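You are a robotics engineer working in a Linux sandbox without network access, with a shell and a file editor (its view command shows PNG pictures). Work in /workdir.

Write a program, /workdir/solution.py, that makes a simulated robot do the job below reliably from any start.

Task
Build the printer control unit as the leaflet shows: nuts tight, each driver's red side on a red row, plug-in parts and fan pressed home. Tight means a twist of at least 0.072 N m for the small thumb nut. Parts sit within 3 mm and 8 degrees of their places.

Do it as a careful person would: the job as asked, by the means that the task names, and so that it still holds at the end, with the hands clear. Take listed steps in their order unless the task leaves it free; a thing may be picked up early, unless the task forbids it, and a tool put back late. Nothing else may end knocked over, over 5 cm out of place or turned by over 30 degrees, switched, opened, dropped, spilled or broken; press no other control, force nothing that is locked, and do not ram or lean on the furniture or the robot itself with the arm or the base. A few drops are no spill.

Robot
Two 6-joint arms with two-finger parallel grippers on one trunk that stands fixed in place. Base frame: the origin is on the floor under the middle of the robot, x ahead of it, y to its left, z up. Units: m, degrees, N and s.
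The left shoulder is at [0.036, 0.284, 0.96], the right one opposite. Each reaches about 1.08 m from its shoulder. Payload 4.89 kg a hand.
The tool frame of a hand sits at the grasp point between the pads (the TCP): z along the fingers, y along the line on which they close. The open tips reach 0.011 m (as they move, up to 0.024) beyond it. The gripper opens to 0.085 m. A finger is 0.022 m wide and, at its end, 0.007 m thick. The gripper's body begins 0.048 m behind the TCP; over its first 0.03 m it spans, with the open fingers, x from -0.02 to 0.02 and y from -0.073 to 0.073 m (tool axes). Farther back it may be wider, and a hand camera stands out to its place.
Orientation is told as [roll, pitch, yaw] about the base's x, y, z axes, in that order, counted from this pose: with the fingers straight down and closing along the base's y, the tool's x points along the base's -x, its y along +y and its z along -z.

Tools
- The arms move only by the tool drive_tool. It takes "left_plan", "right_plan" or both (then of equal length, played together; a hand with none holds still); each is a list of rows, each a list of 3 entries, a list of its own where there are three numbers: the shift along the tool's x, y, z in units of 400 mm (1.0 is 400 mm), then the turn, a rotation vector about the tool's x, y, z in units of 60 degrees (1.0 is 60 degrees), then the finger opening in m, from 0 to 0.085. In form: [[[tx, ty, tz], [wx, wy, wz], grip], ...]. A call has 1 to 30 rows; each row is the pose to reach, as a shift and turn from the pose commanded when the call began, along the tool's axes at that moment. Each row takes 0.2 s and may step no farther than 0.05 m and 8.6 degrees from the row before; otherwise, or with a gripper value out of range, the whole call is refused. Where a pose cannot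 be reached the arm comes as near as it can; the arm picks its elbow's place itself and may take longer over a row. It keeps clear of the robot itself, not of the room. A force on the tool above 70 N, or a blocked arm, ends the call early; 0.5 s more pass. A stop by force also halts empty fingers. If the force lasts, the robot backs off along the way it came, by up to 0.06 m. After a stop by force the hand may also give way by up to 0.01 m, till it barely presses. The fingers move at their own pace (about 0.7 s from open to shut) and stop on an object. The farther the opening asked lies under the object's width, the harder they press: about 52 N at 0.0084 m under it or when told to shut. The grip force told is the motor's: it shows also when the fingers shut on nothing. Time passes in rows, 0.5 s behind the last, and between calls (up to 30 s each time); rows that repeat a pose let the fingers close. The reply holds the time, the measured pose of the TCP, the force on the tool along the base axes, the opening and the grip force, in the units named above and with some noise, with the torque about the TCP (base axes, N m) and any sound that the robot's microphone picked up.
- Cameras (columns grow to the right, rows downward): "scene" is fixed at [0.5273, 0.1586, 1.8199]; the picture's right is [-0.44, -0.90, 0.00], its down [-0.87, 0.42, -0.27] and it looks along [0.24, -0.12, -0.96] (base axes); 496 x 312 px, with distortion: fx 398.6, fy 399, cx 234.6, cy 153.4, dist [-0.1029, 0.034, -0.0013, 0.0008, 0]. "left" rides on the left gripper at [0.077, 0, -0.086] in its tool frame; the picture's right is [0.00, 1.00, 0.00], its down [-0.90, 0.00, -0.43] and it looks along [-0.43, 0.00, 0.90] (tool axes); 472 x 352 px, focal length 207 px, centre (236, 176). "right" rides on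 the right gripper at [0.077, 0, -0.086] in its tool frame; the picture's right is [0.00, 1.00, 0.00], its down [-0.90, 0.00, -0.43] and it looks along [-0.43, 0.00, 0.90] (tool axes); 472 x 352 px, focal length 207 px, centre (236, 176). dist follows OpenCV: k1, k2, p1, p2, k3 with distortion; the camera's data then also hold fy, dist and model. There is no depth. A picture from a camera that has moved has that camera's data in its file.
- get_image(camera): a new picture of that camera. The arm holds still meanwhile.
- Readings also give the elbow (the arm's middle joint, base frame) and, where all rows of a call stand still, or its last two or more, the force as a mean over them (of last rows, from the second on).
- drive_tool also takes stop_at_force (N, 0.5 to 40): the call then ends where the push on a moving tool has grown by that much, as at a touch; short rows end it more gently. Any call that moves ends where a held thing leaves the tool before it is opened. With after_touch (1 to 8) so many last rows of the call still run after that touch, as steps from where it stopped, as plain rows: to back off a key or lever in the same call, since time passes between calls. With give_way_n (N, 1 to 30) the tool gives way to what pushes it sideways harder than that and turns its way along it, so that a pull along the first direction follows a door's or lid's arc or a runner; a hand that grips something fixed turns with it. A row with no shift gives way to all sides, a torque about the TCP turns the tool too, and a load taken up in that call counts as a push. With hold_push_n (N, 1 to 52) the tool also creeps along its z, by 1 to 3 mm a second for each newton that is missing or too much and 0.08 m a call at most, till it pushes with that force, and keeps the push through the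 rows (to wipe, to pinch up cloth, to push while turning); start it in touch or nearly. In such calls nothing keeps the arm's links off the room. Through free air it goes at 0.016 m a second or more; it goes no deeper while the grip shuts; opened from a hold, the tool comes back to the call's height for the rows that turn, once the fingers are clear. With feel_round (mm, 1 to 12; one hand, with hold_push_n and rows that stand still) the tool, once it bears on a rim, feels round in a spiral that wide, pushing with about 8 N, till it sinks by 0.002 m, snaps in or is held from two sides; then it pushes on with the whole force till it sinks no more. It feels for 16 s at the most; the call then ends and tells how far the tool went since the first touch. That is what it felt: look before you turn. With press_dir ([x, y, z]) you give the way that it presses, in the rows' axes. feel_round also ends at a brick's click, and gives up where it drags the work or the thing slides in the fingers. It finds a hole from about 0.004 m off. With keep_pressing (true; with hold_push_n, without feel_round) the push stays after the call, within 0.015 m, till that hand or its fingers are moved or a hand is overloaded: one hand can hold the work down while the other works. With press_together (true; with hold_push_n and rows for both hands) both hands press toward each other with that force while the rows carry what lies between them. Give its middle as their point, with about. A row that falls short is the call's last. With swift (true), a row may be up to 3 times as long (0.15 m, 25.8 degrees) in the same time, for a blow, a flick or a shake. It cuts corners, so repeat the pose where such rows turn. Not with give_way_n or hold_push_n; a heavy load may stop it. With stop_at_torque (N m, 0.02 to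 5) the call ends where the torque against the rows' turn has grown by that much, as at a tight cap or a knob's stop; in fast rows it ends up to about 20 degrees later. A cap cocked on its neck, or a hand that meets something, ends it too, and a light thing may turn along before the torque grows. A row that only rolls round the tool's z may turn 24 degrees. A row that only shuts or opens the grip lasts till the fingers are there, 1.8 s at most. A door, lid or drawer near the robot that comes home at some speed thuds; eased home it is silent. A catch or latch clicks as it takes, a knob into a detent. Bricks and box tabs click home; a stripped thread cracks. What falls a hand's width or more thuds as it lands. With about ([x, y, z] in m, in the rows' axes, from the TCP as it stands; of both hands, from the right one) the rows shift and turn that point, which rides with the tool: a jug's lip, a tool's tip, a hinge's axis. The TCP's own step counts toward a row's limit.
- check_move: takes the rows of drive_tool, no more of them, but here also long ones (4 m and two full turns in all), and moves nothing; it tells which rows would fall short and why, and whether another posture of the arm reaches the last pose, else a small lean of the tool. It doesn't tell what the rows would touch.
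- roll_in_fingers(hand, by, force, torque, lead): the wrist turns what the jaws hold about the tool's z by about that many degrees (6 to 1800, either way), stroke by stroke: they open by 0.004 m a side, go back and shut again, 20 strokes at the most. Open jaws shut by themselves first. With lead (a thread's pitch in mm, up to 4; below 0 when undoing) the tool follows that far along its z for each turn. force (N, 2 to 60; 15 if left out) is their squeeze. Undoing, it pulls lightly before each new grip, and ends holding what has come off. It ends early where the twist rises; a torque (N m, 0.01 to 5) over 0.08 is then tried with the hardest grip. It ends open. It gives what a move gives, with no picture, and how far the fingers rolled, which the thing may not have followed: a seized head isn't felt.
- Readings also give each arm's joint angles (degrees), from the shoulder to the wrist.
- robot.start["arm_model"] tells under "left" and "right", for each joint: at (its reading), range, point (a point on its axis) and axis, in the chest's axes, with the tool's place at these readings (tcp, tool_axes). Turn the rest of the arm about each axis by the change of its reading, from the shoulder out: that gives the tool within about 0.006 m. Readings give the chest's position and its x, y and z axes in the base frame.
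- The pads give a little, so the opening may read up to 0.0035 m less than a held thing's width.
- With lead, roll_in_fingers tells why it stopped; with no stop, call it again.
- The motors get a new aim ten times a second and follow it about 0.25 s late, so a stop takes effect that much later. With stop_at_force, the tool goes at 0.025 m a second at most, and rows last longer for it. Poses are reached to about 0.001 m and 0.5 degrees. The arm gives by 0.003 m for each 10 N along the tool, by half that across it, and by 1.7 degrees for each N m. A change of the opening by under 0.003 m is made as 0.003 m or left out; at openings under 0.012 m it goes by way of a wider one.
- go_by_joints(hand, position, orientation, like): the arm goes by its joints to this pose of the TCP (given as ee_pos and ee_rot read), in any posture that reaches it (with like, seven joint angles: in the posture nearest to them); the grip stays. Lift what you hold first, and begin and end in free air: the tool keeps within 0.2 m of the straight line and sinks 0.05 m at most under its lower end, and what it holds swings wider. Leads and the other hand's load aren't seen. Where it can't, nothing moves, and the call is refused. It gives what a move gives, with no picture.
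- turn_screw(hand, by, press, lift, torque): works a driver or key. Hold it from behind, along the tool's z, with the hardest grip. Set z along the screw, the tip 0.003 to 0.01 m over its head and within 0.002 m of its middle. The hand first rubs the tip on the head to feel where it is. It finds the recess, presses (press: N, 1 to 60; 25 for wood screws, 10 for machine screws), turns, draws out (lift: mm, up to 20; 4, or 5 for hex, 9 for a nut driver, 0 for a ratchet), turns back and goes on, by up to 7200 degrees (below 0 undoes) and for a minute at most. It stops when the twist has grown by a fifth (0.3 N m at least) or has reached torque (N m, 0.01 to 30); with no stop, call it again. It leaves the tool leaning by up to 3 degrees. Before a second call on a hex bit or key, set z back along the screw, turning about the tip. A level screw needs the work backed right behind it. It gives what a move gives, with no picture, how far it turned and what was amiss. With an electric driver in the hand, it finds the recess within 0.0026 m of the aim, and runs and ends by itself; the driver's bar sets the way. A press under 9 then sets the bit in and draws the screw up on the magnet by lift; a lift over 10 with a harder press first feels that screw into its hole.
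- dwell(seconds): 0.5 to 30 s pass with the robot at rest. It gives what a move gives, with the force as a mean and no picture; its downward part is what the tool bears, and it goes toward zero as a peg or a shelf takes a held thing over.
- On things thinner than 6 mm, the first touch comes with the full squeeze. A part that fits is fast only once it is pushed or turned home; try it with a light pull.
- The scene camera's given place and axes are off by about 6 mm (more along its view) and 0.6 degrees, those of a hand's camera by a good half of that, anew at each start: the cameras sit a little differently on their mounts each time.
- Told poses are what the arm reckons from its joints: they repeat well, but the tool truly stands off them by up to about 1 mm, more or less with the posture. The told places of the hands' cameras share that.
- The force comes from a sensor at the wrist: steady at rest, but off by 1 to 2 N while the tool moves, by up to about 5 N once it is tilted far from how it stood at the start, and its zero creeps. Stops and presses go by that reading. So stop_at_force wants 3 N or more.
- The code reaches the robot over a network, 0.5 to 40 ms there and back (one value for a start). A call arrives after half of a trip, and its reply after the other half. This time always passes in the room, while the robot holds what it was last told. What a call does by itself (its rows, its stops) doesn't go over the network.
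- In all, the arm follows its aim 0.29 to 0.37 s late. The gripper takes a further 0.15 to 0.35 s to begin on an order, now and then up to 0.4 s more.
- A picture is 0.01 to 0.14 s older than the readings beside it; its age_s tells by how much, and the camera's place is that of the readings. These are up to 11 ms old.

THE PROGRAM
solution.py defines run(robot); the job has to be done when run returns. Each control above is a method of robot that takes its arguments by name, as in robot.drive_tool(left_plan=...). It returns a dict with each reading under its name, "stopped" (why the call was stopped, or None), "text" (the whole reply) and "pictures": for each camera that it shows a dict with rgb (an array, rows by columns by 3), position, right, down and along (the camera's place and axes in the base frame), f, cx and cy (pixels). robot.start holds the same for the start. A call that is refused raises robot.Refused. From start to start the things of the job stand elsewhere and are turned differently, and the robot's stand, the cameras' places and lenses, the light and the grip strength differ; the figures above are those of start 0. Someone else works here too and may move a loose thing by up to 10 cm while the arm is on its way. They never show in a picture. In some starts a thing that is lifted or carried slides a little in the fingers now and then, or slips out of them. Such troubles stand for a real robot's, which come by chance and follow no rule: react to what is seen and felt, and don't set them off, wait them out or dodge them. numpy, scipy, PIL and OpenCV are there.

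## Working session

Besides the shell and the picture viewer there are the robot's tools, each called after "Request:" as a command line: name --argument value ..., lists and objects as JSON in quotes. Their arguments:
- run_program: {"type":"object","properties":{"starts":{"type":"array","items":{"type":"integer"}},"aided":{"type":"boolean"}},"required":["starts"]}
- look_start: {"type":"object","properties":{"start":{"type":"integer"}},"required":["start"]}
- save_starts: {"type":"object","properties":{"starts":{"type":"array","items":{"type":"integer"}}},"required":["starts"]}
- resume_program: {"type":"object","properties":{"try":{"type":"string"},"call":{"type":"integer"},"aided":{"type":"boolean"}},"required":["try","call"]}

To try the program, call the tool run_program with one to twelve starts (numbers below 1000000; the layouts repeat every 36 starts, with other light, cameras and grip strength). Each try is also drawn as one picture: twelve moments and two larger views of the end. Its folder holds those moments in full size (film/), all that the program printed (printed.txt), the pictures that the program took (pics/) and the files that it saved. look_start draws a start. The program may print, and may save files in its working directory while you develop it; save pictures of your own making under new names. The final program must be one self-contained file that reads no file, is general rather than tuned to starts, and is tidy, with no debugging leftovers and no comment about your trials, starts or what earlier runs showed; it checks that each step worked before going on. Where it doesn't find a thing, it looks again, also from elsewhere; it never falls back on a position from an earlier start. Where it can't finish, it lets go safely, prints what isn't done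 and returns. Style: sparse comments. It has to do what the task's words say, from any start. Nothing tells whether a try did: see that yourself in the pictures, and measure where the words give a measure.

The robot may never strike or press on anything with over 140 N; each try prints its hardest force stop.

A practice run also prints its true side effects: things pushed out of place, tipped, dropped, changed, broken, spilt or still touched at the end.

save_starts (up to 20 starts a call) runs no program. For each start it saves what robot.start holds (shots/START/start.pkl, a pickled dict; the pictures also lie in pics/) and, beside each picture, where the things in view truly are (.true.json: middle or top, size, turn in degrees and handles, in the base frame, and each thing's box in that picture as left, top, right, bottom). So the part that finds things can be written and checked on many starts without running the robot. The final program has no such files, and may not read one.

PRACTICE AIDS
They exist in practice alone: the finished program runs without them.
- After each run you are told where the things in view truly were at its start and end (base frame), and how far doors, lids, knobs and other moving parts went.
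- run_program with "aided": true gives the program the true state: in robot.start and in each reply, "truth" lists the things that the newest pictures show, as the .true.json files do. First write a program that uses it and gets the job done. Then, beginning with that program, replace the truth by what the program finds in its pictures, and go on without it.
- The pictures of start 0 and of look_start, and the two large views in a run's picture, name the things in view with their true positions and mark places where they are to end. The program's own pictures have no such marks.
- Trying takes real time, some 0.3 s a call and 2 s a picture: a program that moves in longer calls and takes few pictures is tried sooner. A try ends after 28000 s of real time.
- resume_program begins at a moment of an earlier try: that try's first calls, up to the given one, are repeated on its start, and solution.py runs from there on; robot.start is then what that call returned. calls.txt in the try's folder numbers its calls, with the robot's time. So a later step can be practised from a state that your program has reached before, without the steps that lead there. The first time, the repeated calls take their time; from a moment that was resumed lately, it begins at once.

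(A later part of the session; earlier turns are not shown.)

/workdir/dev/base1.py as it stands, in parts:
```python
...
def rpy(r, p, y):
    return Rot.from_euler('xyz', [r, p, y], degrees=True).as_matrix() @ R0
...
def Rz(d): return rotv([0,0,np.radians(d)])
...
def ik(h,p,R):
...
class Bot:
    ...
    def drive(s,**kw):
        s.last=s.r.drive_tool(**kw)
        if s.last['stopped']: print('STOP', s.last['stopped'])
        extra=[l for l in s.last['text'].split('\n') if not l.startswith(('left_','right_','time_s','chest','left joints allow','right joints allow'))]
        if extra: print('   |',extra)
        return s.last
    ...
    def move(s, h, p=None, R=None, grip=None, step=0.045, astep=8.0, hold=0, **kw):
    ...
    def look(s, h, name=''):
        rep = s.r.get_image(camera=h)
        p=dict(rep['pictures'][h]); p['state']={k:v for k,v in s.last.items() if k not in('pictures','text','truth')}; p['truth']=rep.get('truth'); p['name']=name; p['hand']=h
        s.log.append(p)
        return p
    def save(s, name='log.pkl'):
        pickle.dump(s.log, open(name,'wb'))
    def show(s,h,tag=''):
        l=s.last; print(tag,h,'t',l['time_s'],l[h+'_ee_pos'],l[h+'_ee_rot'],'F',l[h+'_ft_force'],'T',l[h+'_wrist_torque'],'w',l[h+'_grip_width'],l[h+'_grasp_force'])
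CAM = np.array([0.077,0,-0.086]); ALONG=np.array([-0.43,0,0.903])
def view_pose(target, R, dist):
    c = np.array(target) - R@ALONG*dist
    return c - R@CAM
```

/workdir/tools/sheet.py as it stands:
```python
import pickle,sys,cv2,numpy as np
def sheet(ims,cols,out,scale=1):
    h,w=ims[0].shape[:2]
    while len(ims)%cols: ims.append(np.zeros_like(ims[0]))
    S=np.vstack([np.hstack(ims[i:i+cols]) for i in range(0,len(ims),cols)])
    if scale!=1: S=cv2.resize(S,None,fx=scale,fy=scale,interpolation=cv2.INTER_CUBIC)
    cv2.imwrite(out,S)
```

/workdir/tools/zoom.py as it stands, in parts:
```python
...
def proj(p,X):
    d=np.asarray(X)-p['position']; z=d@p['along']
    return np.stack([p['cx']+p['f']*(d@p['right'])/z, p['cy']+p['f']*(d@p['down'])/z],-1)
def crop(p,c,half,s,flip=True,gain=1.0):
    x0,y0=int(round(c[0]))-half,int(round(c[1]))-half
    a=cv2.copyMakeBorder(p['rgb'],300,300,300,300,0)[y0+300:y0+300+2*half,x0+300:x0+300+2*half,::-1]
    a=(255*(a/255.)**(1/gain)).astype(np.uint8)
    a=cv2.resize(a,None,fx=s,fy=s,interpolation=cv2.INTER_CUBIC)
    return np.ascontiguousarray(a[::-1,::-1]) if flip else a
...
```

View /workdir/v/a.png

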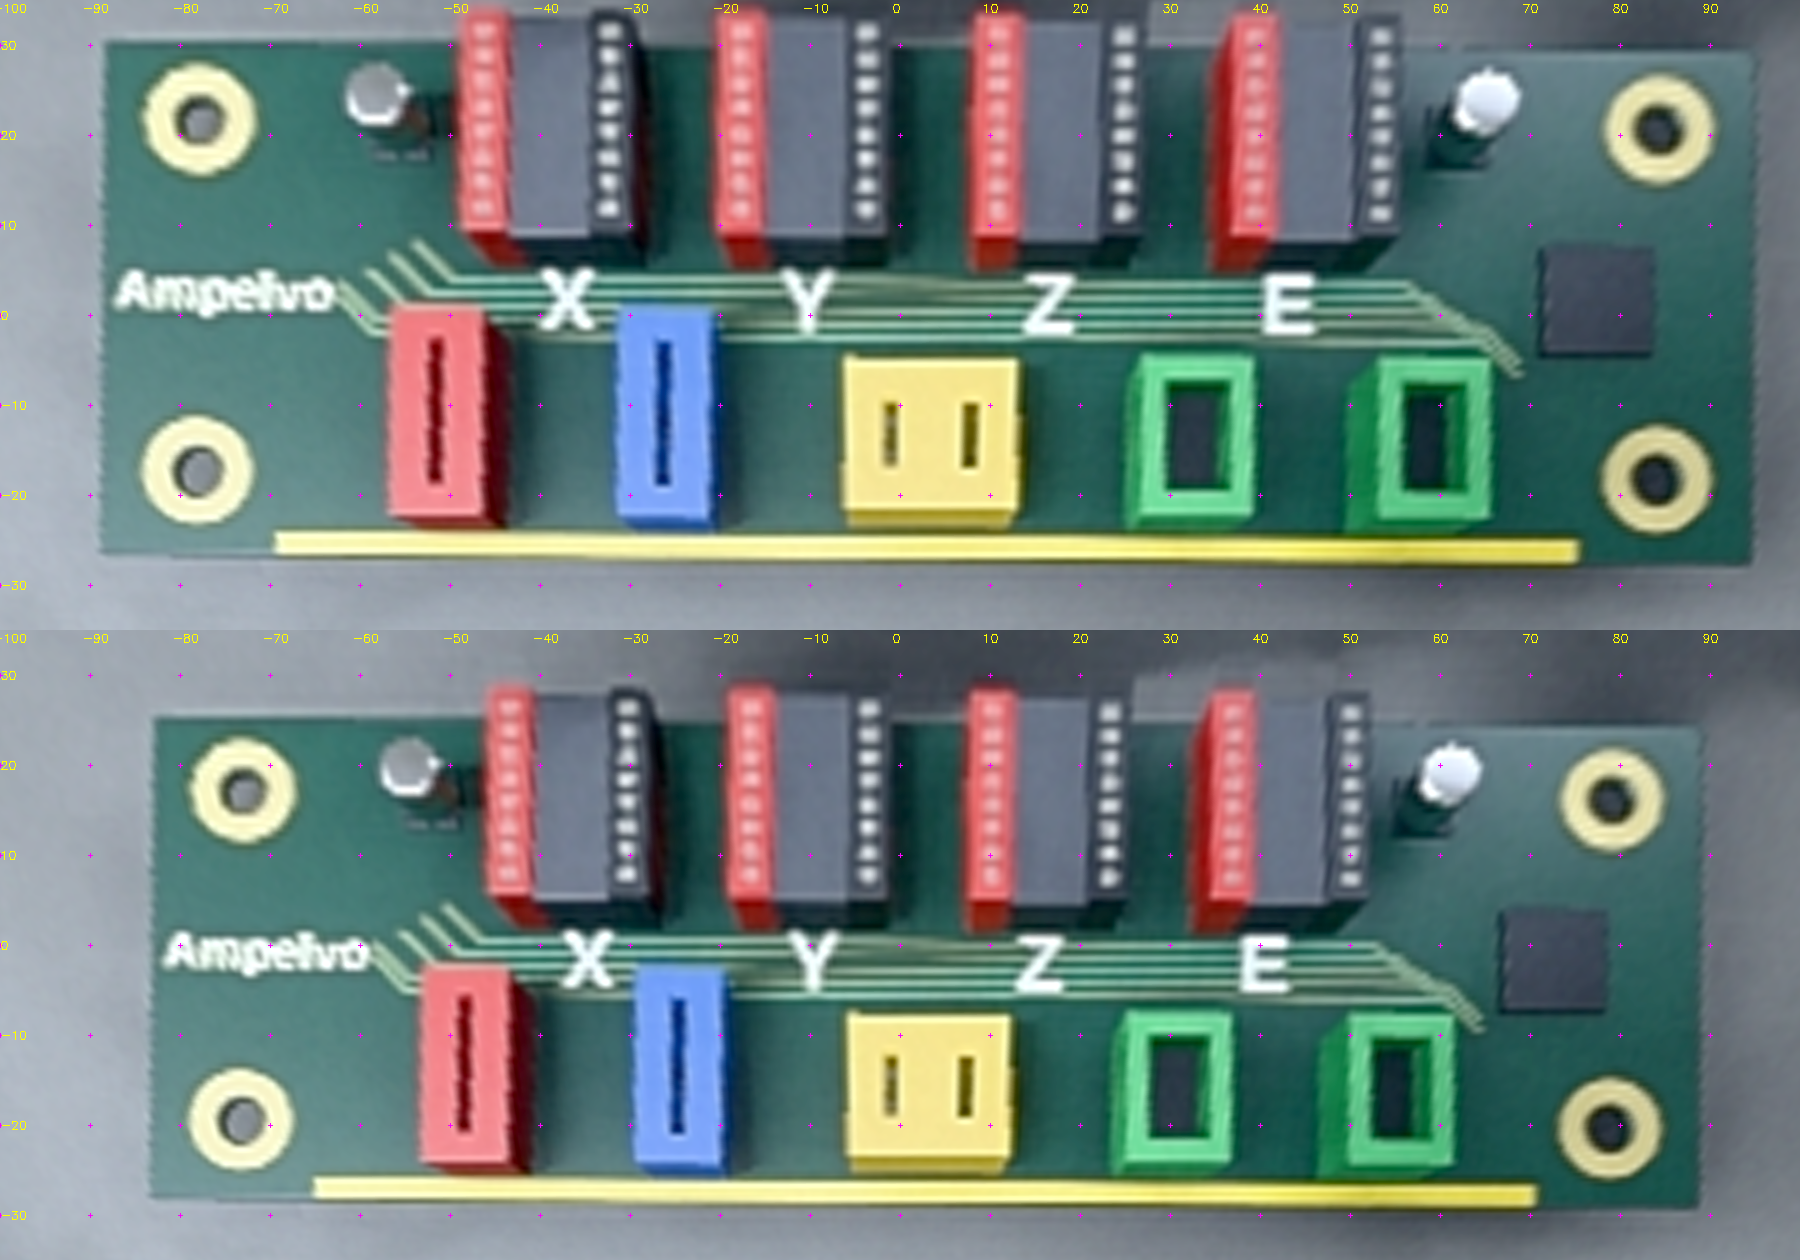

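View /workdir/v/b.png

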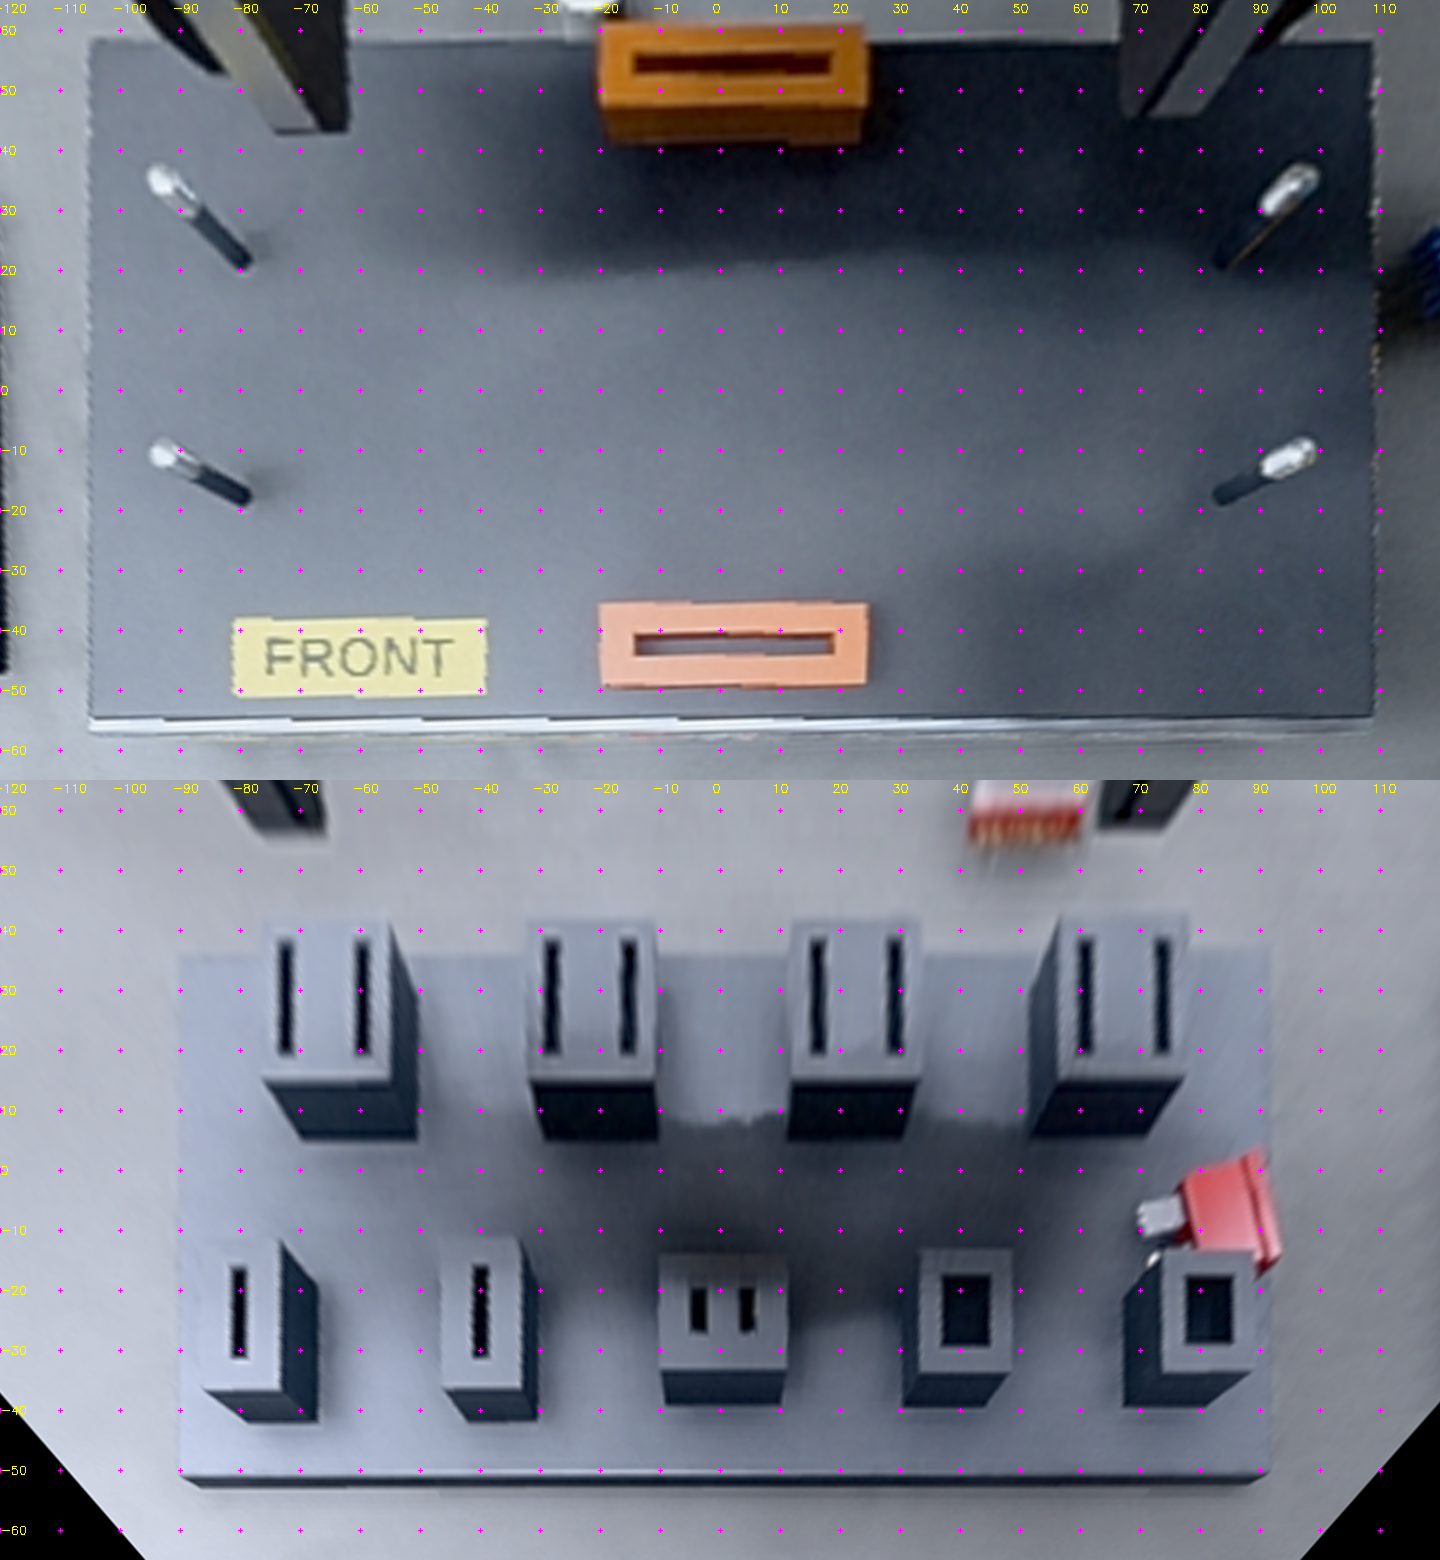

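```bash
cd /workdir; cat > dev/p1_geo.py <<'EOF'
"""Builds the printer control unit: standoffs, mainboard, nuts, drivers, fuses, relay, plugs, fan."""
import itertools

import cv2
import numpy as np
from scipy.spatial.transform import Rotation

MM = 0.001
DEG = np.pi / 180
X, Y, Z = np.eye(3)
HANDS = ('left', 'right')
OTHER = {'left': 'right', 'right': 'left'}


# ---------------------------------------------------------------- geometry

def unit(v):
    return v / np.maximum(np.linalg.norm(v, axis=-1, keepdims=True), 1e-12)


def rot(vector):
    return cv2.Rodrigues(np.array(vector, float))[0]


def rotvec(R):
    return Rotation.from_matrix(R[:3, :3]).as_rotvec()


def frame(p=(0, 0, 0), R=None):
    T = np.eye(4)
    T[:3, 3] = p
    if R is not None:
        T[:3, :3] = R[:3, :3]
    return T


def spin(axis, degrees):
    return frame(R=rot(axis * degrees * DEG))


def inv(T):
    return frame(-T[:3, :3].T @ T[:3, 3], T[:3, :3].T)


def apply(T, points):
    return np.asarray(points) @ T[:3, :3].T + T[:3, 3]


def shifted(T, by):
    return frame(by) @ T


def nudged(T, step):
    """T shifted by step[:3] and turned about its own origin by step[3:], in the outer axes."""
    return frame(T[:3, 3] + step[:3], rot(step[3:6]) @ T[:3, :3])


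def axes(y, z):
    return np.stack([np.cross(y, z), y, z], 1)


def gap(A, B):
    """Distance in mm and angle in degrees between two poses."""
    return np.linalg.norm(A[:3, 3] - B[:3, 3]) / MM, np.linalg.norm(rotvec(inv(A) @ B)) / DEG


def heading(T):
    return np.arctan2(T[1, 0], T[0, 0]) / DEG


DOWN = np.diag([-1.0, 1.0, -1.0])


def downward(p, yaw=0.0, pitch=0.0):
    return frame(p, rot(Z * yaw * DEG) @ rot(Y * pitch * DEG) @ DOWN)


EOF
cat > dev/p2_shape.py <<'EOF'
# ---------------------------------------------------------------- shapes

COLOURS = {
    'table': (125, 125, 125), 'red': (200, 50, 55), 'blue': (40, 95, 200), 'green': (60, 190, 100),
    'yellow': (215, 185, 45), 'brass': (170, 125, 35), 'orange': (215, 110, 45), 'pcb': (30, 90, 70),
    'gold': (220, 205, 130), 'white': (225, 225, 225), 'black': (40, 40, 40), 'hole': (15, 15, 15),
    'deck': (85, 85, 85), 'steel': (125, 125, 125), 'wood': (170, 135, 80)}
TINT = {name: i for i, name in enumerate(COLOURS)}
OPPONENT = np.array([[0.3, 0.59, 0.11], [0.7, -0.7, 0], [0.4, 0.4, -0.8]], np.float32)


def box(colour, x, y, sx, sy, z0, z1, bevel=0.0, trust=1.0, sides=4):
    return (TINT[colour], (x - sx / 2, y - sy / 2, z0), (x + sx / 2, y + sy / 2, z1), bevel, trust, sides)


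def rod(colour, x, y, d, z0, z1, bevel=0.0, trust=1.0):
    return box(colour, x, y, d, d, z0, z1, bevel, trust, 28)


class Shape:
    """Boxes and upright cylinders, given in mm, with the edges that may show as outlines."""

    def __init__(self, solids):
        self.solids = list(solids)
        tint, lo, hi, bevel, trust, sides = (np.array(c) for c in zip(*self.solids))
        self.tint, self.trust, self.round = tint, trust, sides > 4
        self.lo, self.hi, self.bevel = lo * MM, hi * MM, bevel * MM
        self.mid, self.half = (self.lo + self.hi) / 2, (self.hi - self.lo) / 2
        self.bounds = np.array([self.lo.min(0), self.hi.max(0)])
        self.corners = np.array(list(itertools.product(*self.bounds.T)))
        edges = []
        for i in np.flatnonzero(trust > 0):
            n, half = sides[i], self.half[i] - self.bevel[i]
            a = np.arange(n) * 2 * np.pi / n
            normal = np.stack([np.cos(a), np.sin(a), 0 * a], 1)
            after = np.roll(normal, -1, 0)
            ring = self.mid[i] + (normal + after) / (1 + np.cos(2 * np.pi / n)) * half
            before, up, ups = np.roll(ring, 1, 0), Z * half[2], np.tile(Z, (n, 1))
            for group in ((ring - up, ring + up, normal, after), (before + up, ring + up, normal, ups),
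                          (before - up, ring - up, normal, -ups)):
                edges.append(np.hstack(group + (np.full((n, 1), i),)))
        self.edges = np.vstack(edges) if edges else np.zeros((0, 13))

    def __add__(self, other):
        return Shape(self.solids + other.solids)

    def cast(self, eye, rays):
        """Distance along each ray to the first solid, and that solid's number."""
        rays = np.where(np.abs(rays) < 1e-9, 1e-9, rays).astype(np.float32)
        near, far = np.float32(0), np.float32(np.inf)
        for k in range(3):
            centre = np.outer(1 / rays[:, k], (self.mid[:, k] - eye[k]).astype(np.float32))
            span = np.outer(1 / np.abs(rays[:, k]), self.half[:, k].astype(np.float32))
            near, far = np.maximum(near, centre - span), np.minimum(far, centre + span)
        if self.round.any():
            r = self.round
            to, flat = self.mid[r, :2] - eye[:2], rays[:, :2].astype(float)
            size = (flat ** 2).sum(1, keepdims=True)
            centre = flat @ to.T / size
            span = centre ** 2 - ((to ** 2).sum(1) - self.half[r, 0] ** 2) / size
            span = np.sign(span) * np.sqrt(np.abs(span))
            near[:, r], far[:, r] = np.maximum(near[:, r], centre - span), np.minimum(far[:, r], centre + span)
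        near[near > far] = np.inf
        return near.min(1), near.argmin(1)

    def distance(self, points):
        """Signed distance of each point from the shape."""
        q = np.abs(points[..., None, :] - self.mid) - self.half
        if self.round.any():
            r = self.round
            q[..., r, 0] = np.linalg.norm(q[..., r, :2] + self.half[r, :2], axis=-1) - self.half[r, 0]
            q[..., r, 1] = -1
        return (np.linalg.norm(np.maximum(q, 0), axis=-1) + np.minimum(q.max(-1), 0)).min(-1)

    def outline(self, eye, spacing):
        """Points on the solids' outlines as seen from eye: place, outward direction, solid, weight."""
        a, b, n1, n2 = (self.edges[:, k:k + 3] for k in (0, 3, 6, 9))
        solid, sight = self.edges[:, 12].astype(int), eye - a
        pick = np.flatnonzero(((sight * n1).sum(1) > self.bevel[solid]) != ((sight * n2).sum(1) > self.bevel[solid]))
        length = np.linalg.norm(unit(a - eye) - unit(b - eye), axis=1)[pick] / spacing
        count = np.maximum(np.round(length), 1).astype(int)
        edge = np.repeat(pick, count)
        part = (np.arange(count.sum()) - np.repeat(count.cumsum() - count, count) + 0.5) / np.repeat(count, count)
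        points = a[edge] + (b - a)[edge] * part[:, None]
        out = unit(np.cross((b - a)[edge], points - eye))
        out *= np.sign((out * (n1 + n2)[edge]).sum(1, keepdims=True))
        solid = solid[edge]
        weight = np.repeat(length / count, count) * self.trust[solid]
        return points + out * self.bevel[solid, None], out, solid, weight


EOF
cat > dev/p4_vision.py <<'EOF'
# ---------------------------------------------------------------- seeing

def edge_channels():
    """For each pair of inner and outer colour, the mix of channels that steps down across their edge."""
    value = np.array(list(COLOURS.values()), np.float32) @ OPPONENT.T
    step = value[:, None] - value[None]
    coloured = np.linalg.norm(step[..., 1:], axis=-1) > 30
    coloured[TINT['hole']] = coloured[:, TINT['hole']] = False
    channel = unit(step * np.where(coloured[..., None], (0.15, 1, 1), (1, 0, 0)))
    unsigned = ~coloured & (np.abs(step[..., 0]) < 50)
    channel[unsigned] = (1, 0, 0)
    return channel, unsigned


CHANNEL, UNSIGNED = edge_channels()


class View:
    """A picture from a hand's camera, in opponent colours with the greys made neutral."""

    def __init__(self, picture, mount=np.eye(4)):
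        rgb = picture['rgb'].astype(np.float32)
        some = rgb[::4, ::4].reshape(-1, 3)
        some = some[(some.min(1) > 45) & (some.max(1) < 245)]
        cast = np.zeros(3)
        ratio = np.log(some / some.mean(1, keepdims=True))
        for width in (0.25, 0.12, 0.06, 0.04):
            grey = np.linalg.norm(ratio - cast, axis=1) < width
            cast = np.median(ratio[grey], 0) if grey.sum() > 50 else cast
        self.rgb = rgb * np.exp(-cast).astype(np.float32)
        self.image = self.rgb @ OPPONENT.T
        self.f, self.centre = picture['f'], np.array([picture['cx'], picture['cy']]) - 0.5
        self.size = np.array(rgb.shape[1::-1])
        R = Rotation.from_matrix(np.stack([picture[k] for k in ('right', 'down', 'along')], 1)).as_matrix()
        self.told = frame(picture['position'], R)
        self.pose = self.told @ mount
        self.screens = []

    def pixels(self, points):
        """Picture coordinates of points in the camera's frame."""
        return self.centre + self.f * points[..., :2] / np.maximum(points[..., 2:], 1e-3)

    def project(self, points):
        return self.pixels(apply(inv(self.pose), points))

    def rays(self, uv):
        return unit(np.concatenate([(uv - self.centre) / self.f, np.ones_like(uv[..., :1], float)], -1))

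    def on_plane(self, uv, z):
        ray = self.rays(np.asarray(uv, float)) @ self.pose[:3, :3].T
        return self.pose[:3, 3] + ray * (z - self.pose[2, 3]) / ray[..., 2:]

    def within(self, uv, margin=2):
        return ((uv >= margin) & (uv <= self.size - 1 - margin)).all(-1)

    def sample(self, image, uv):
        uv = uv.astype(np.float32)
        return cv2.remap(image, uv[..., 0], uv[..., 1], cv2.INTER_LINEAR, borderMode=cv2.BORDER_REPLICATE)


def first_hit(things, rays):
    """Depth and colour that rays from the camera meet; things are (shape, pose in the camera)."""
    depth, tint = np.full(len(rays), np.inf), np.zeros(len(rays), int)
    for shape, T in things:
        centre, radius = apply(T, shape.bounds.mean(0)), np.linalg.norm(np.diff(shape.bounds, axis=0)) / 2
        some = np.flatnonzero(np.linalg.norm(np.cross(rays, centre), axis=1) < radius)
        if len(some):
            d, solid = shape.cast(inv(T)[:3, 3], rays[some] @ T[:3, :3])
            nearer = d < depth[some]
            depth[some[nearer]], tint[some[nearer]] = d[nearer], shape.tint[solid[nearer]]
    return depth, tint


def find_edges(view, shape, T, others, reach):
    """Looks for the shape's outline within reach pixels of where the pose T (in the camera) puts it."""
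    eye = inv(T)[:3, 3]
    points, out, solid, weight = shape.outline(eye, 1.6 / view.f)
    seen = apply(T, points)
    uv = view.pixels(seen)
    normal = unit(view.pixels(apply(T, points + out * 1e-4)) - uv)
    keep = view.within(uv, reach + 2) & (seen[:, 2] > 0.02)
    points, solid, weight, seen, uv, normal = (a[keep] for a in (points, solid, weight, seen, uv, normal))
    things, distance = [(shape, T)] + others, np.linalg.norm(seen, axis=1)
    inner = shape.tint[solid]
    depth_in, tint_in = first_hit(things, view.rays(uv - normal * 0.7))
    depth_out, outer = first_hit(things, view.rays(uv + normal * 1.0))
    keep = (tint_in == inner) & (outer != inner) & (depth_out > distance - 3 * MM) & (depth_in > distance - 6 * MM)
    for side in (-1, 1):
        keep &= first_hit(view.screens, view.rays(uv + normal * side * 1.5))[0] > distance
    points, weight, uv, normal, inner, outer = (a[keep] for a in (points, weight, uv, normal, inner, outer))
    if not len(points):
        return points, uv, normal, weight, weight
    offsets = np.arange(-reach - 2, reach + 2.1, 0.5)
    profile = view.sample(view.image, uv[:, None] + normal[:, None] * offsets[:, None])
    profile = (profile * CHANNEL[inner, outer][:, None]).sum(-1).astype(np.float32)
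    slope = cv2.filter2D(profile, -1, np.array([[0.1, 0.25, 0.2, 0, -0.2, -0.25, -0.1]], np.float32))
    slope = np.where(UNSIGNED[inner, outer][:, None], np.abs(slope), slope)
    left, mid, right = slope[:, 2:-4], slope[:, 3:-3], slope[:, 4:-2]
    score = np.where((mid >= left) & (mid > right), mid, 0) * np.exp(-(offsets[3:-3] / reach) ** 2)
    best, row = score.argmax(1), np.arange(len(points))
    left, mid, right = left[row, best], mid[row, best], right[row, best]
    offset = offsets[3:-3][best] + 0.25 * (right - left) / np.maximum(2 * mid - left - right, 1e-6)
    strength = np.where(score[row, best] > 0, mid, 0)
    offset = np.where(strength > 0, offset, 0)
    return points, uv + normal * offset[:, None], normal, weight, strength ** 2 / (strength ** 2 + 6 ** 2)


class Fit:
    """Least squares on outlines.

    Each term is (view, shape, pose in that camera as a function of x, other things in that camera).
    x has a zero-mean prior with the given spreads. quality is the share of the outline that was found.
    """

    def __init__(self, terms, spreads, reaches=(4, 2.5, 2)):
        spreads = np.array(spreads, float)
        x = np.zeros(len(spreads))
        for reach in reaches:
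            found = [find_edges(v, shape, pose(x), v.solid + others, reach) for v, shape, pose, others in terms]
            weight, clear = (np.concatenate([f[k] for f in found]) for k in (3, 4))

            def errors(x):
                return np.concatenate([((v.pixels(apply(pose(x), f[0])) - f[1]) * f[2]).sum(1)
                                       for (v, _, pose, _), f in zip(terms, found)])

            error = errors(x)
            J = np.stack([(errors(x + step * 1e-3) - error) / 1e-3 for step in np.diag(spreads)], 1)
            step = np.zeros(len(x))
            for scale in reach * np.array([1, 0.6, 0.4, 0.3, 0.25]):
                w = weight * clear / (1 + ((error + J @ step) / scale) ** 2) ** 2
                H = J.T @ (J * w[:, None]) + np.eye(len(x))
                step = -np.linalg.solve(H, J.T @ (w * error) + x / spreads)
            x = x + step * spreads
        self.x, self.error = x, errors(x)
        self.doubt = np.sqrt(np.diag(np.linalg.inv(H))) * spreads
        self.length = weight.sum()
        self.support = (weight * clear * np.exp(-self.error ** 2 / 0.8)).sum()
        self.quality = self.support / max(self.length, 1)


EOF
cat > tools/lib.py <<'EOF'
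import sys,pickle,glob,time
sys.path.insert(0,'/workdir/tools')
from sheet import sheet
for _f in sorted(glob.glob('/workdir/dev/p[1-7]_*.py')): exec(compile(open(_f).read(),_f,'exec'),globals())
np.set_printoptions(precision=4,suppress=True,linewidth=200)
def pic(r): return list(r['pictures'].values())[0] if 'pictures' in r else r
def told_tool(st,h): return frame(st[h+'_ee_pos'],Rotation.from_euler('xyz',st[h+'_ee_rot'],degrees=True).as_matrix()@DOWN)
def overlay(view,things,c=None,half=60,s=4,gain=1.3,found=True,others=[],flip=True):
    """things: (shape, pose in camera)"""
    if c is None: c=view.pixels(apply(things[0][1],things[0][0].bounds.mean(0)))
    hx,hy=(half,half) if np.isscalar(half) else half
    o=np.round(c).astype(int)-(hx,hy); o=np.clip(o,-300,500)
    a=cv2.copyMakeBorder(np.clip(view.rgb,0,255),500,500,500,500,0)[o[1]+500:o[1]+500+2*hy,o[0]+500:o[0]+500+2*hx,::-1]
    a=(255*(a/255.)**(1/gain)).astype(np.uint8)
    a=np.ascontiguousarray(cv2.resize(a,None,fx=s,fy=s,interpolation=cv2.INTER_CUBIC))
    for i,(sh,T) in enumerate(things):
        P,uv,n,w,cl=find_edges(view,sh,T,getattr(view,'solid',[])+list(others)+things[:i]+things[i+1:],2)
        if not len(P): continue
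        for q,r,k in zip(view.pixels(apply(T,P)),uv,cl):
            cv2.circle(a,tuple(np.round(((q-o+0.5)*s-0.5)*16).astype(int)),14,(255,0,255),-1,cv2.LINE_AA,4)
            if found and k>0.3: cv2.circle(a,tuple(np.round(((r-o+0.5)*s-0.5)*16).astype(int)),10,(255,255,0),-1,cv2.LINE_AA,4)
    return np.ascontiguousarray(a[::-1,::-1]) if flip else a
EOF
cat > /tmp/t.py <<'EOF'
exec(open('/workdir/tools/lib.py').read())
L=pickle.load(open('/workdir/runs/006_start0/log.pkl','rb'))
ims=[]
for i in (0,1,3,6):
    p=L[i]; v=View(p); v.solid=[]; w=p['state']['right_grip_width']/MM
    t=24.3-57.15+np.sqrt(57.15**2-(w/2-6)**2)
    sh=Shape([box('black',0,s*(w/2+3.75),22,7.5,t-37.5,t) for s in(-1,1)])
    T=inv(v.pose)@told_tool(p['state'],'right')
    ims.append(overlay(v,[(sh,T)],c=(236,260),half=(150,72),s=3,gain=2.2,found=False))
sheet(ims,2,'/workdir/v/a.png')
EOF
python3 /tmp/t.py
```

```text
(no output)
```

View /workdir/v/a.png

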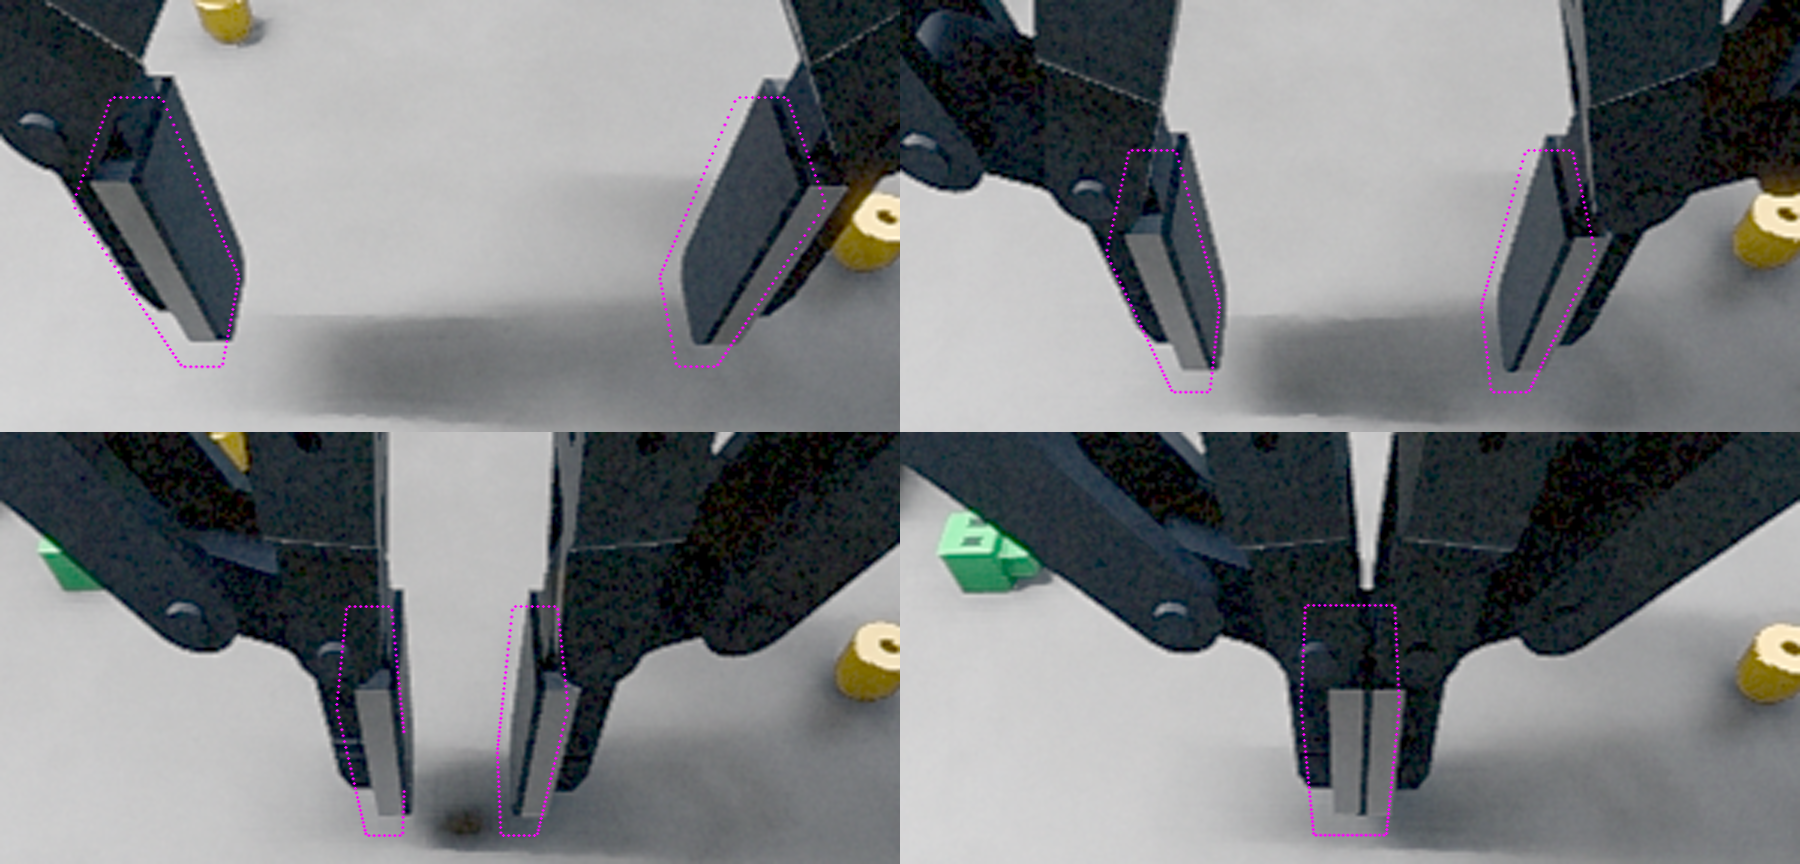

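```bash
cd /workdir; sed -i "s/^        if extra: print.*/        extra=[e for e in extra if not e.startswith('stopped')]\n        if extra: print('   |',extra)/; s/        if s.last\['stopped'\]: print('STOP', s.last\['stopped'\])/        if s.last['stopped']: print('STOP', s.last['stopped'][:70])/" dev/base1.py
cat > dev/e4.py <<'EOF'
def run(robot):
    b = Bot(robot); t0=time.time()
    h='right'
    # support function of the shut fingers
    for r,p in [(0,0),(10,0),(20,0),(30,0),(40,0),(50,0),(0,-10),(0,-20),(0,-35),(0,20),(0,40)]:
        R=rpy(r,p,0); c=np.array([0.72,-0.25,0.745])-R[:,2]*0.024
        b.move(h,c+[0,0,0.012],R,grip=0.012,hold=1)
        b.move(h,c-[0,0,0.02],R,step=0.002,stop_at_force=4)
        pp,RR=b.pose(h); print('roll',r,'pitch',p,'tcp height',round((pp[2]-0.73)*1000,1),'tip centre height',round((pp[2]+RR[2,2]*0.0243-0.73)*1000,1),b.last[h+'_ft_force'])
        b.move(h,c+[0,0,0.012],R)
    def shots(h,name,t,views,zmin,up=0.86):
        for yaw,pitch,back in views:
            R=rpy(0,pitch,yaw)
            p=np.array([0,0,zmin]); c=p+R@CAM
            d=Rz(yaw)@np.array([1.,0,0])
            p[:2]=np.array(t[:2])-d[:2]*back-c[:2]
            p0,R0_=b.pose(h)
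            if ik(h,p,R) is None: print('skip',name,yaw); continue
            if p0[2]<0.80: b.move(h,[p0[0],p0[1],0.81])
            b.move(h,p,R,hold=2,grip=0.085)
            b.look(h,name)
    shots(h,'board',[0.909,-0.286],[(-98,0,0.03),(-98,-20,0.1),(-150,-10,0.05),(-150,15,0.0),(-50,-20,0.08),(0,15,0.02),(140,10,0.02)],0.80)
    shots(h,'fan',[0.686,0.005],[(-73,0,0.03),(-73,-30,0.1),(17,-30,0.12),(60,-20,0.09),(107,-30,0.1),(107,0,0.02),(150,-20,0.1)],0.81)
    shots(h,'psu',[0.857,0.002],[(0,0,0.07),(45,-10,0.10),(80,-20,0.16),(-45,-10,0.10),(-90,0,0.02),(130,0,0.05)],0.82)
    # the left camera looks at the right hand's fingers
    b.move('right',[0.70,-0.05,0.90],rpy(0,0,0),grip=0.02)
    R=rpy(0,-55,-90)
    b.move('left',view_pose([0.70,-0.05,0.91],R,0.19),R,hold=2); b.look('left','fingers')
    b.move('right',None,rpy(0,0,90),hold=2);b.move('left',hold=1); b.look('left','fingers')
    b.move('right',None,rpy(0,0,90),grip=0.085,hold=4); b.look('left','fingers')
    b.move('left',[0.65,0.3,0.9],rpy(0,0,0))
    shots('left','psu',[0.857,0.002],[(0,0,0.07),(-45,-10,0.10),(-80,-20,0.16),(45,-10,0.10)],0.82)
    b.move('left',[0.65,0.3,0.9],rpy(0,0,0))
    # drag the power supply by its near block
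    b.move(h,[0.812,0.0,0.83],rpy(0,0,88),grip=0.03)
    b.move(h,[0.812,0.002,0.79],step=0.005,stop_at_force=5); b.show(h)
    b.move(h,grip=0.0,hold=5); b.show(h)
    for d in ([-0.02,0,0],[0,-0.04,0],[0,-0.04,0]):
        b.move(h,b.pose(h)[0]+d,step=0.004,hold=1); b.show(h)
    b.move(h,grip=0.03,hold=3); b.move(h,b.pose(h)[0]+[0,0,0.08])
    b.save()
EOF
cat dev/base1.py dev/e4.py > solution.py
```

```text
(no output)
```

Request:
run_program --starts '[0]'

```text
start 0: the program ran to its end; ended at 180 s after 104 calls; force stops 0; side effects: none; picture: runs/007_start0/film.png
truly, at the start (base frame, m): power supply middle [0.857, 0.002, 0.758], turned -92.0 degrees; printer mainboard middle [0.909, -0.286, 0.747], turned -98.0 degrees; nylon standoff middle [0.657, 0.149, 0.736], turned 104.0 degrees; nylon standoff middle [0.763, -0.062, 0.736], turned 57.0 degrees; nylon standoff middle [0.704, 0.369, 0.736], turned -164.0 degrees; small thumb nut middle [0.829, -0.179, 0.736], turned -139.0 degrees; small thumb nut middle [0.692, -0.389, 0.736], turned -155.0 degrees; small thumb nut middle [0.681, -0.074, 0.736], turned 68.0 degrees; small thumb nut middle [0.738, -0.351, 0.736], turned 165.0 degrees; stepper driver middle [0.769, 0.164, 0.737], turned 17.0 degrees; stepper driver middle [0.946, 0.193, 0.737], turned 2.0 degrees; stepper driver middle [0.89, -0.147, 0.737], turned 105.0 degrees; stepper driver middle [0.774, 0.337, 0.737], turned -6.0 degrees; red fuse middle [0.859, 0.165, 0.737], turned 103.0 degrees; blue fuse middle [0.781, 0.23, 0.732], turned 89.0 degrees; yellow relay middle [0.77, 0.275, 0.737], turned -99.0 degrees
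truly, at the end (base frame, m): power supply middle [0.835, -0.071, 0.758], turned -91.0 degrees; printer mainboard middle [0.91, -0.288, 0.747], turned -98.0 degrees; nylon standoff middle [0.945, 0.027, 0.736], turned 78.0 degrees; nylon standoff middle [0.763, -0.062, 0.736], turned 57.0 degrees; small thumb nut middle [0.829, -0.186, 0.736], turned -136.0 degrees; small thumb nut middle [0.692, -0.389, 0.736], turned -155.0 degrees; small thumb nut middle [0.681, -0.074, 0.736], turned 68.0 degrees; small thumb nut middle [0.738, -0.351, 0.736], turned 165.0 degrees; stepper driver middle [0.769, 0.164, 0.737], turned 17.0 degrees; stepper driver middle [0.946, 0.193, 0.737], turned 2.0 degrees; stepper driver middle [0.897, -0.19, 0.737], turned 112.0 degrees; stepper driver middle [0.774, 0.337, 0.737], turned -6.0 degrees; red fuse middle [0.859, 0.165, 0.737], turned 103.0 degrees; blue fuse middle [0.781, 0.23, 0.732], turned 89.0 degrees; yellow relay middle [0.77, 0.275, 0.737], turned -99.0 degrees; green terminal plug middle [0.776, -0.188, 0.736], turned -91.0 degrees
STOP stopped in row 16 (right hand): the force on the tool changed by as mu
roll 0 pitch 0 tcp height 24.1 tip centre height -0.2 [0.3, 0.6, 1.7]
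STOP stopped in row 16 (right hand): the force on the tool changed by as mu
roll 10 pitch 0 tcp height 25.8 tip centre height 1.9 [0.2, 0.0, 1.7]
STOP stopped in row 15 (right hand): the force on the tool changed by as mu
roll 20 pitch 0 tcp height 26.5 tip centre height 3.7 [0.4, -0.3, 2.3]
STOP stopped in row 13 (right hand): the force on the tool changed by as mu
roll 30 pitch 0 tcp height 26.6 tip centre height 5.5 [0.5, -0.1, 2.4]
STOP stopped in row 13 (right hand): the force on the tool changed by as mu
roll 40 pitch 0 tcp height 25.8 tip centre height 7.2 [-0.3, -1.4, 4.2]
STOP stopped in row 12 (right hand): the force on the tool changed by as mu
roll 50 pitch 0 tcp height 25.0 tip centre height 9.5 [0.3, -0.5, 3.4]
STOP stopped in row 15 (right hand): the force on the tool changed by as mu
roll 0 pitch -10 tcp height 25.8 tip centre height 1.9 [-0.2, 0.6, 1.6]
STOP stopped in row 14 (right hand): the force on the tool changed by as mu
roll 0 pitch -20 tcp height 26.8 tip centre height 4.0 [0.0, 1.5, 0.7]
STOP stopped in row 13 (right hand): the force on the tool changed by as mu
roll 0 pitch -35 tcp height 26.2 tip centre height 6.3 [-0.3, 1.5, 0.6]
STOP stopped in row 15 (right hand): the force on the tool changed by as mu
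roll 0 pitch 20 tcp height 26.6 tip centre height 3.8 [0.5, -1.1, 2.0]
STOP stopped in row 13 (right hand): the force on the tool changed by as mu
roll 0 pitch 40 tcp height 25.6 tip centre height 7.0 [0.1, -2.4, 3.2]
skip board 0
   | ['right hand out of reach, approached as far as the arm can: row 4 (row 4: the arm would meet the other arm; short by 0.004 m and 3.0 degrees)']
   | ['left hand out of reach, approached as far as the arm can: row 16 (row 16: the arm would meet the other arm; short by 0.005 m and 10.0 degrees)']
 right t 166.8 [0.8124, 0.0019, 0.7899] [0.2, -0.2, 87.8] F [-0.3, -0.4, 0.5] T [0.05, -0.05, 0.02] w 0.0304 0.0
 right t 169.2 [0.8125, 0.0019, 0.7904] [0.2, -0.1, 88.2] F [-0.3, -0.8, 2.8] T [-0.02, -0.05, 0.28] w 0.012 52.5
 right t 171.3 [0.7956, 0.0015, 0.7906] [-0.2, -0.2, 87.8] F [7.4, -1.1, 0.3] T [0.2, 0.02, 0.03] w 0.012 51.8
 right t 174.1 [0.7916, -0.0334, 0.7904] [0.2, -0.6, 88.7] F [-0.5, 8.4, 2.2] T [0.22, 0.15, 0.46] w 0.012 51.6
 right t 177.0 [0.7911, -0.0748, 0.7905] [0.2, -0.7, 88.6] F [-0.5, 8.2, 0.6] T [0.08, -0.03, 0.38] w 0.012 52.2
```

```bash
cd /workdir; cat > /tmp/t.py <<'EOF'
exec(open('/workdir/tools/lib.py').read())
from zoom import crop,proj
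L=pickle.load(open('/workdir/runs/007_start0/log.pkl','rb'))
print([(i,p['name'],p['hand']) for i,p in enumerate(L)])
ims=[crop(p,proj(p,[0.686,0.005,0.752]),110,2,gain=1.4) for p in L if p['name']=='fan']
ims+=[crop(p,proj(p,np.array(p['state']['right_ee_pos'])+[0,0,0.01]),110,2,gain=2.0) for p in L if p['name']=='fingers']
sheet(ims,4,'/workdir/v/a.png')
EOF
python3 /tmp/t.py
```

```text
[(0, 'board', 'right'), (1, 'board', 'right'), (2, 'board', 'right'), (3, 'board', 'right'), (4, 'board', 'right'), (5, 'board', 'right'), (6, 'fan', 'right'), (7, 'fan', 'right'), (8, 'fan', 'right'), (9, 'fan', 'right'), (10, 'fan', 'right'), (11, 'fan', 'right'), (12, 'fan', 'right'), (13, 'psu', 'right'), (14, 'psu', 'right'), (15, 'psu', 'right'), (16, 'psu', 'right'), (17, 'psu', 'right'), (18, 'psu', 'right'), (19, 'fingers', 'left'), (20, 'fingers', 'left'), (21, 'fingers', 'left'), (22, 'psu', 'left'), (23, 'psu', 'left'), (24, 'psu', 'left'), (25, 'psu', 'left')]
```

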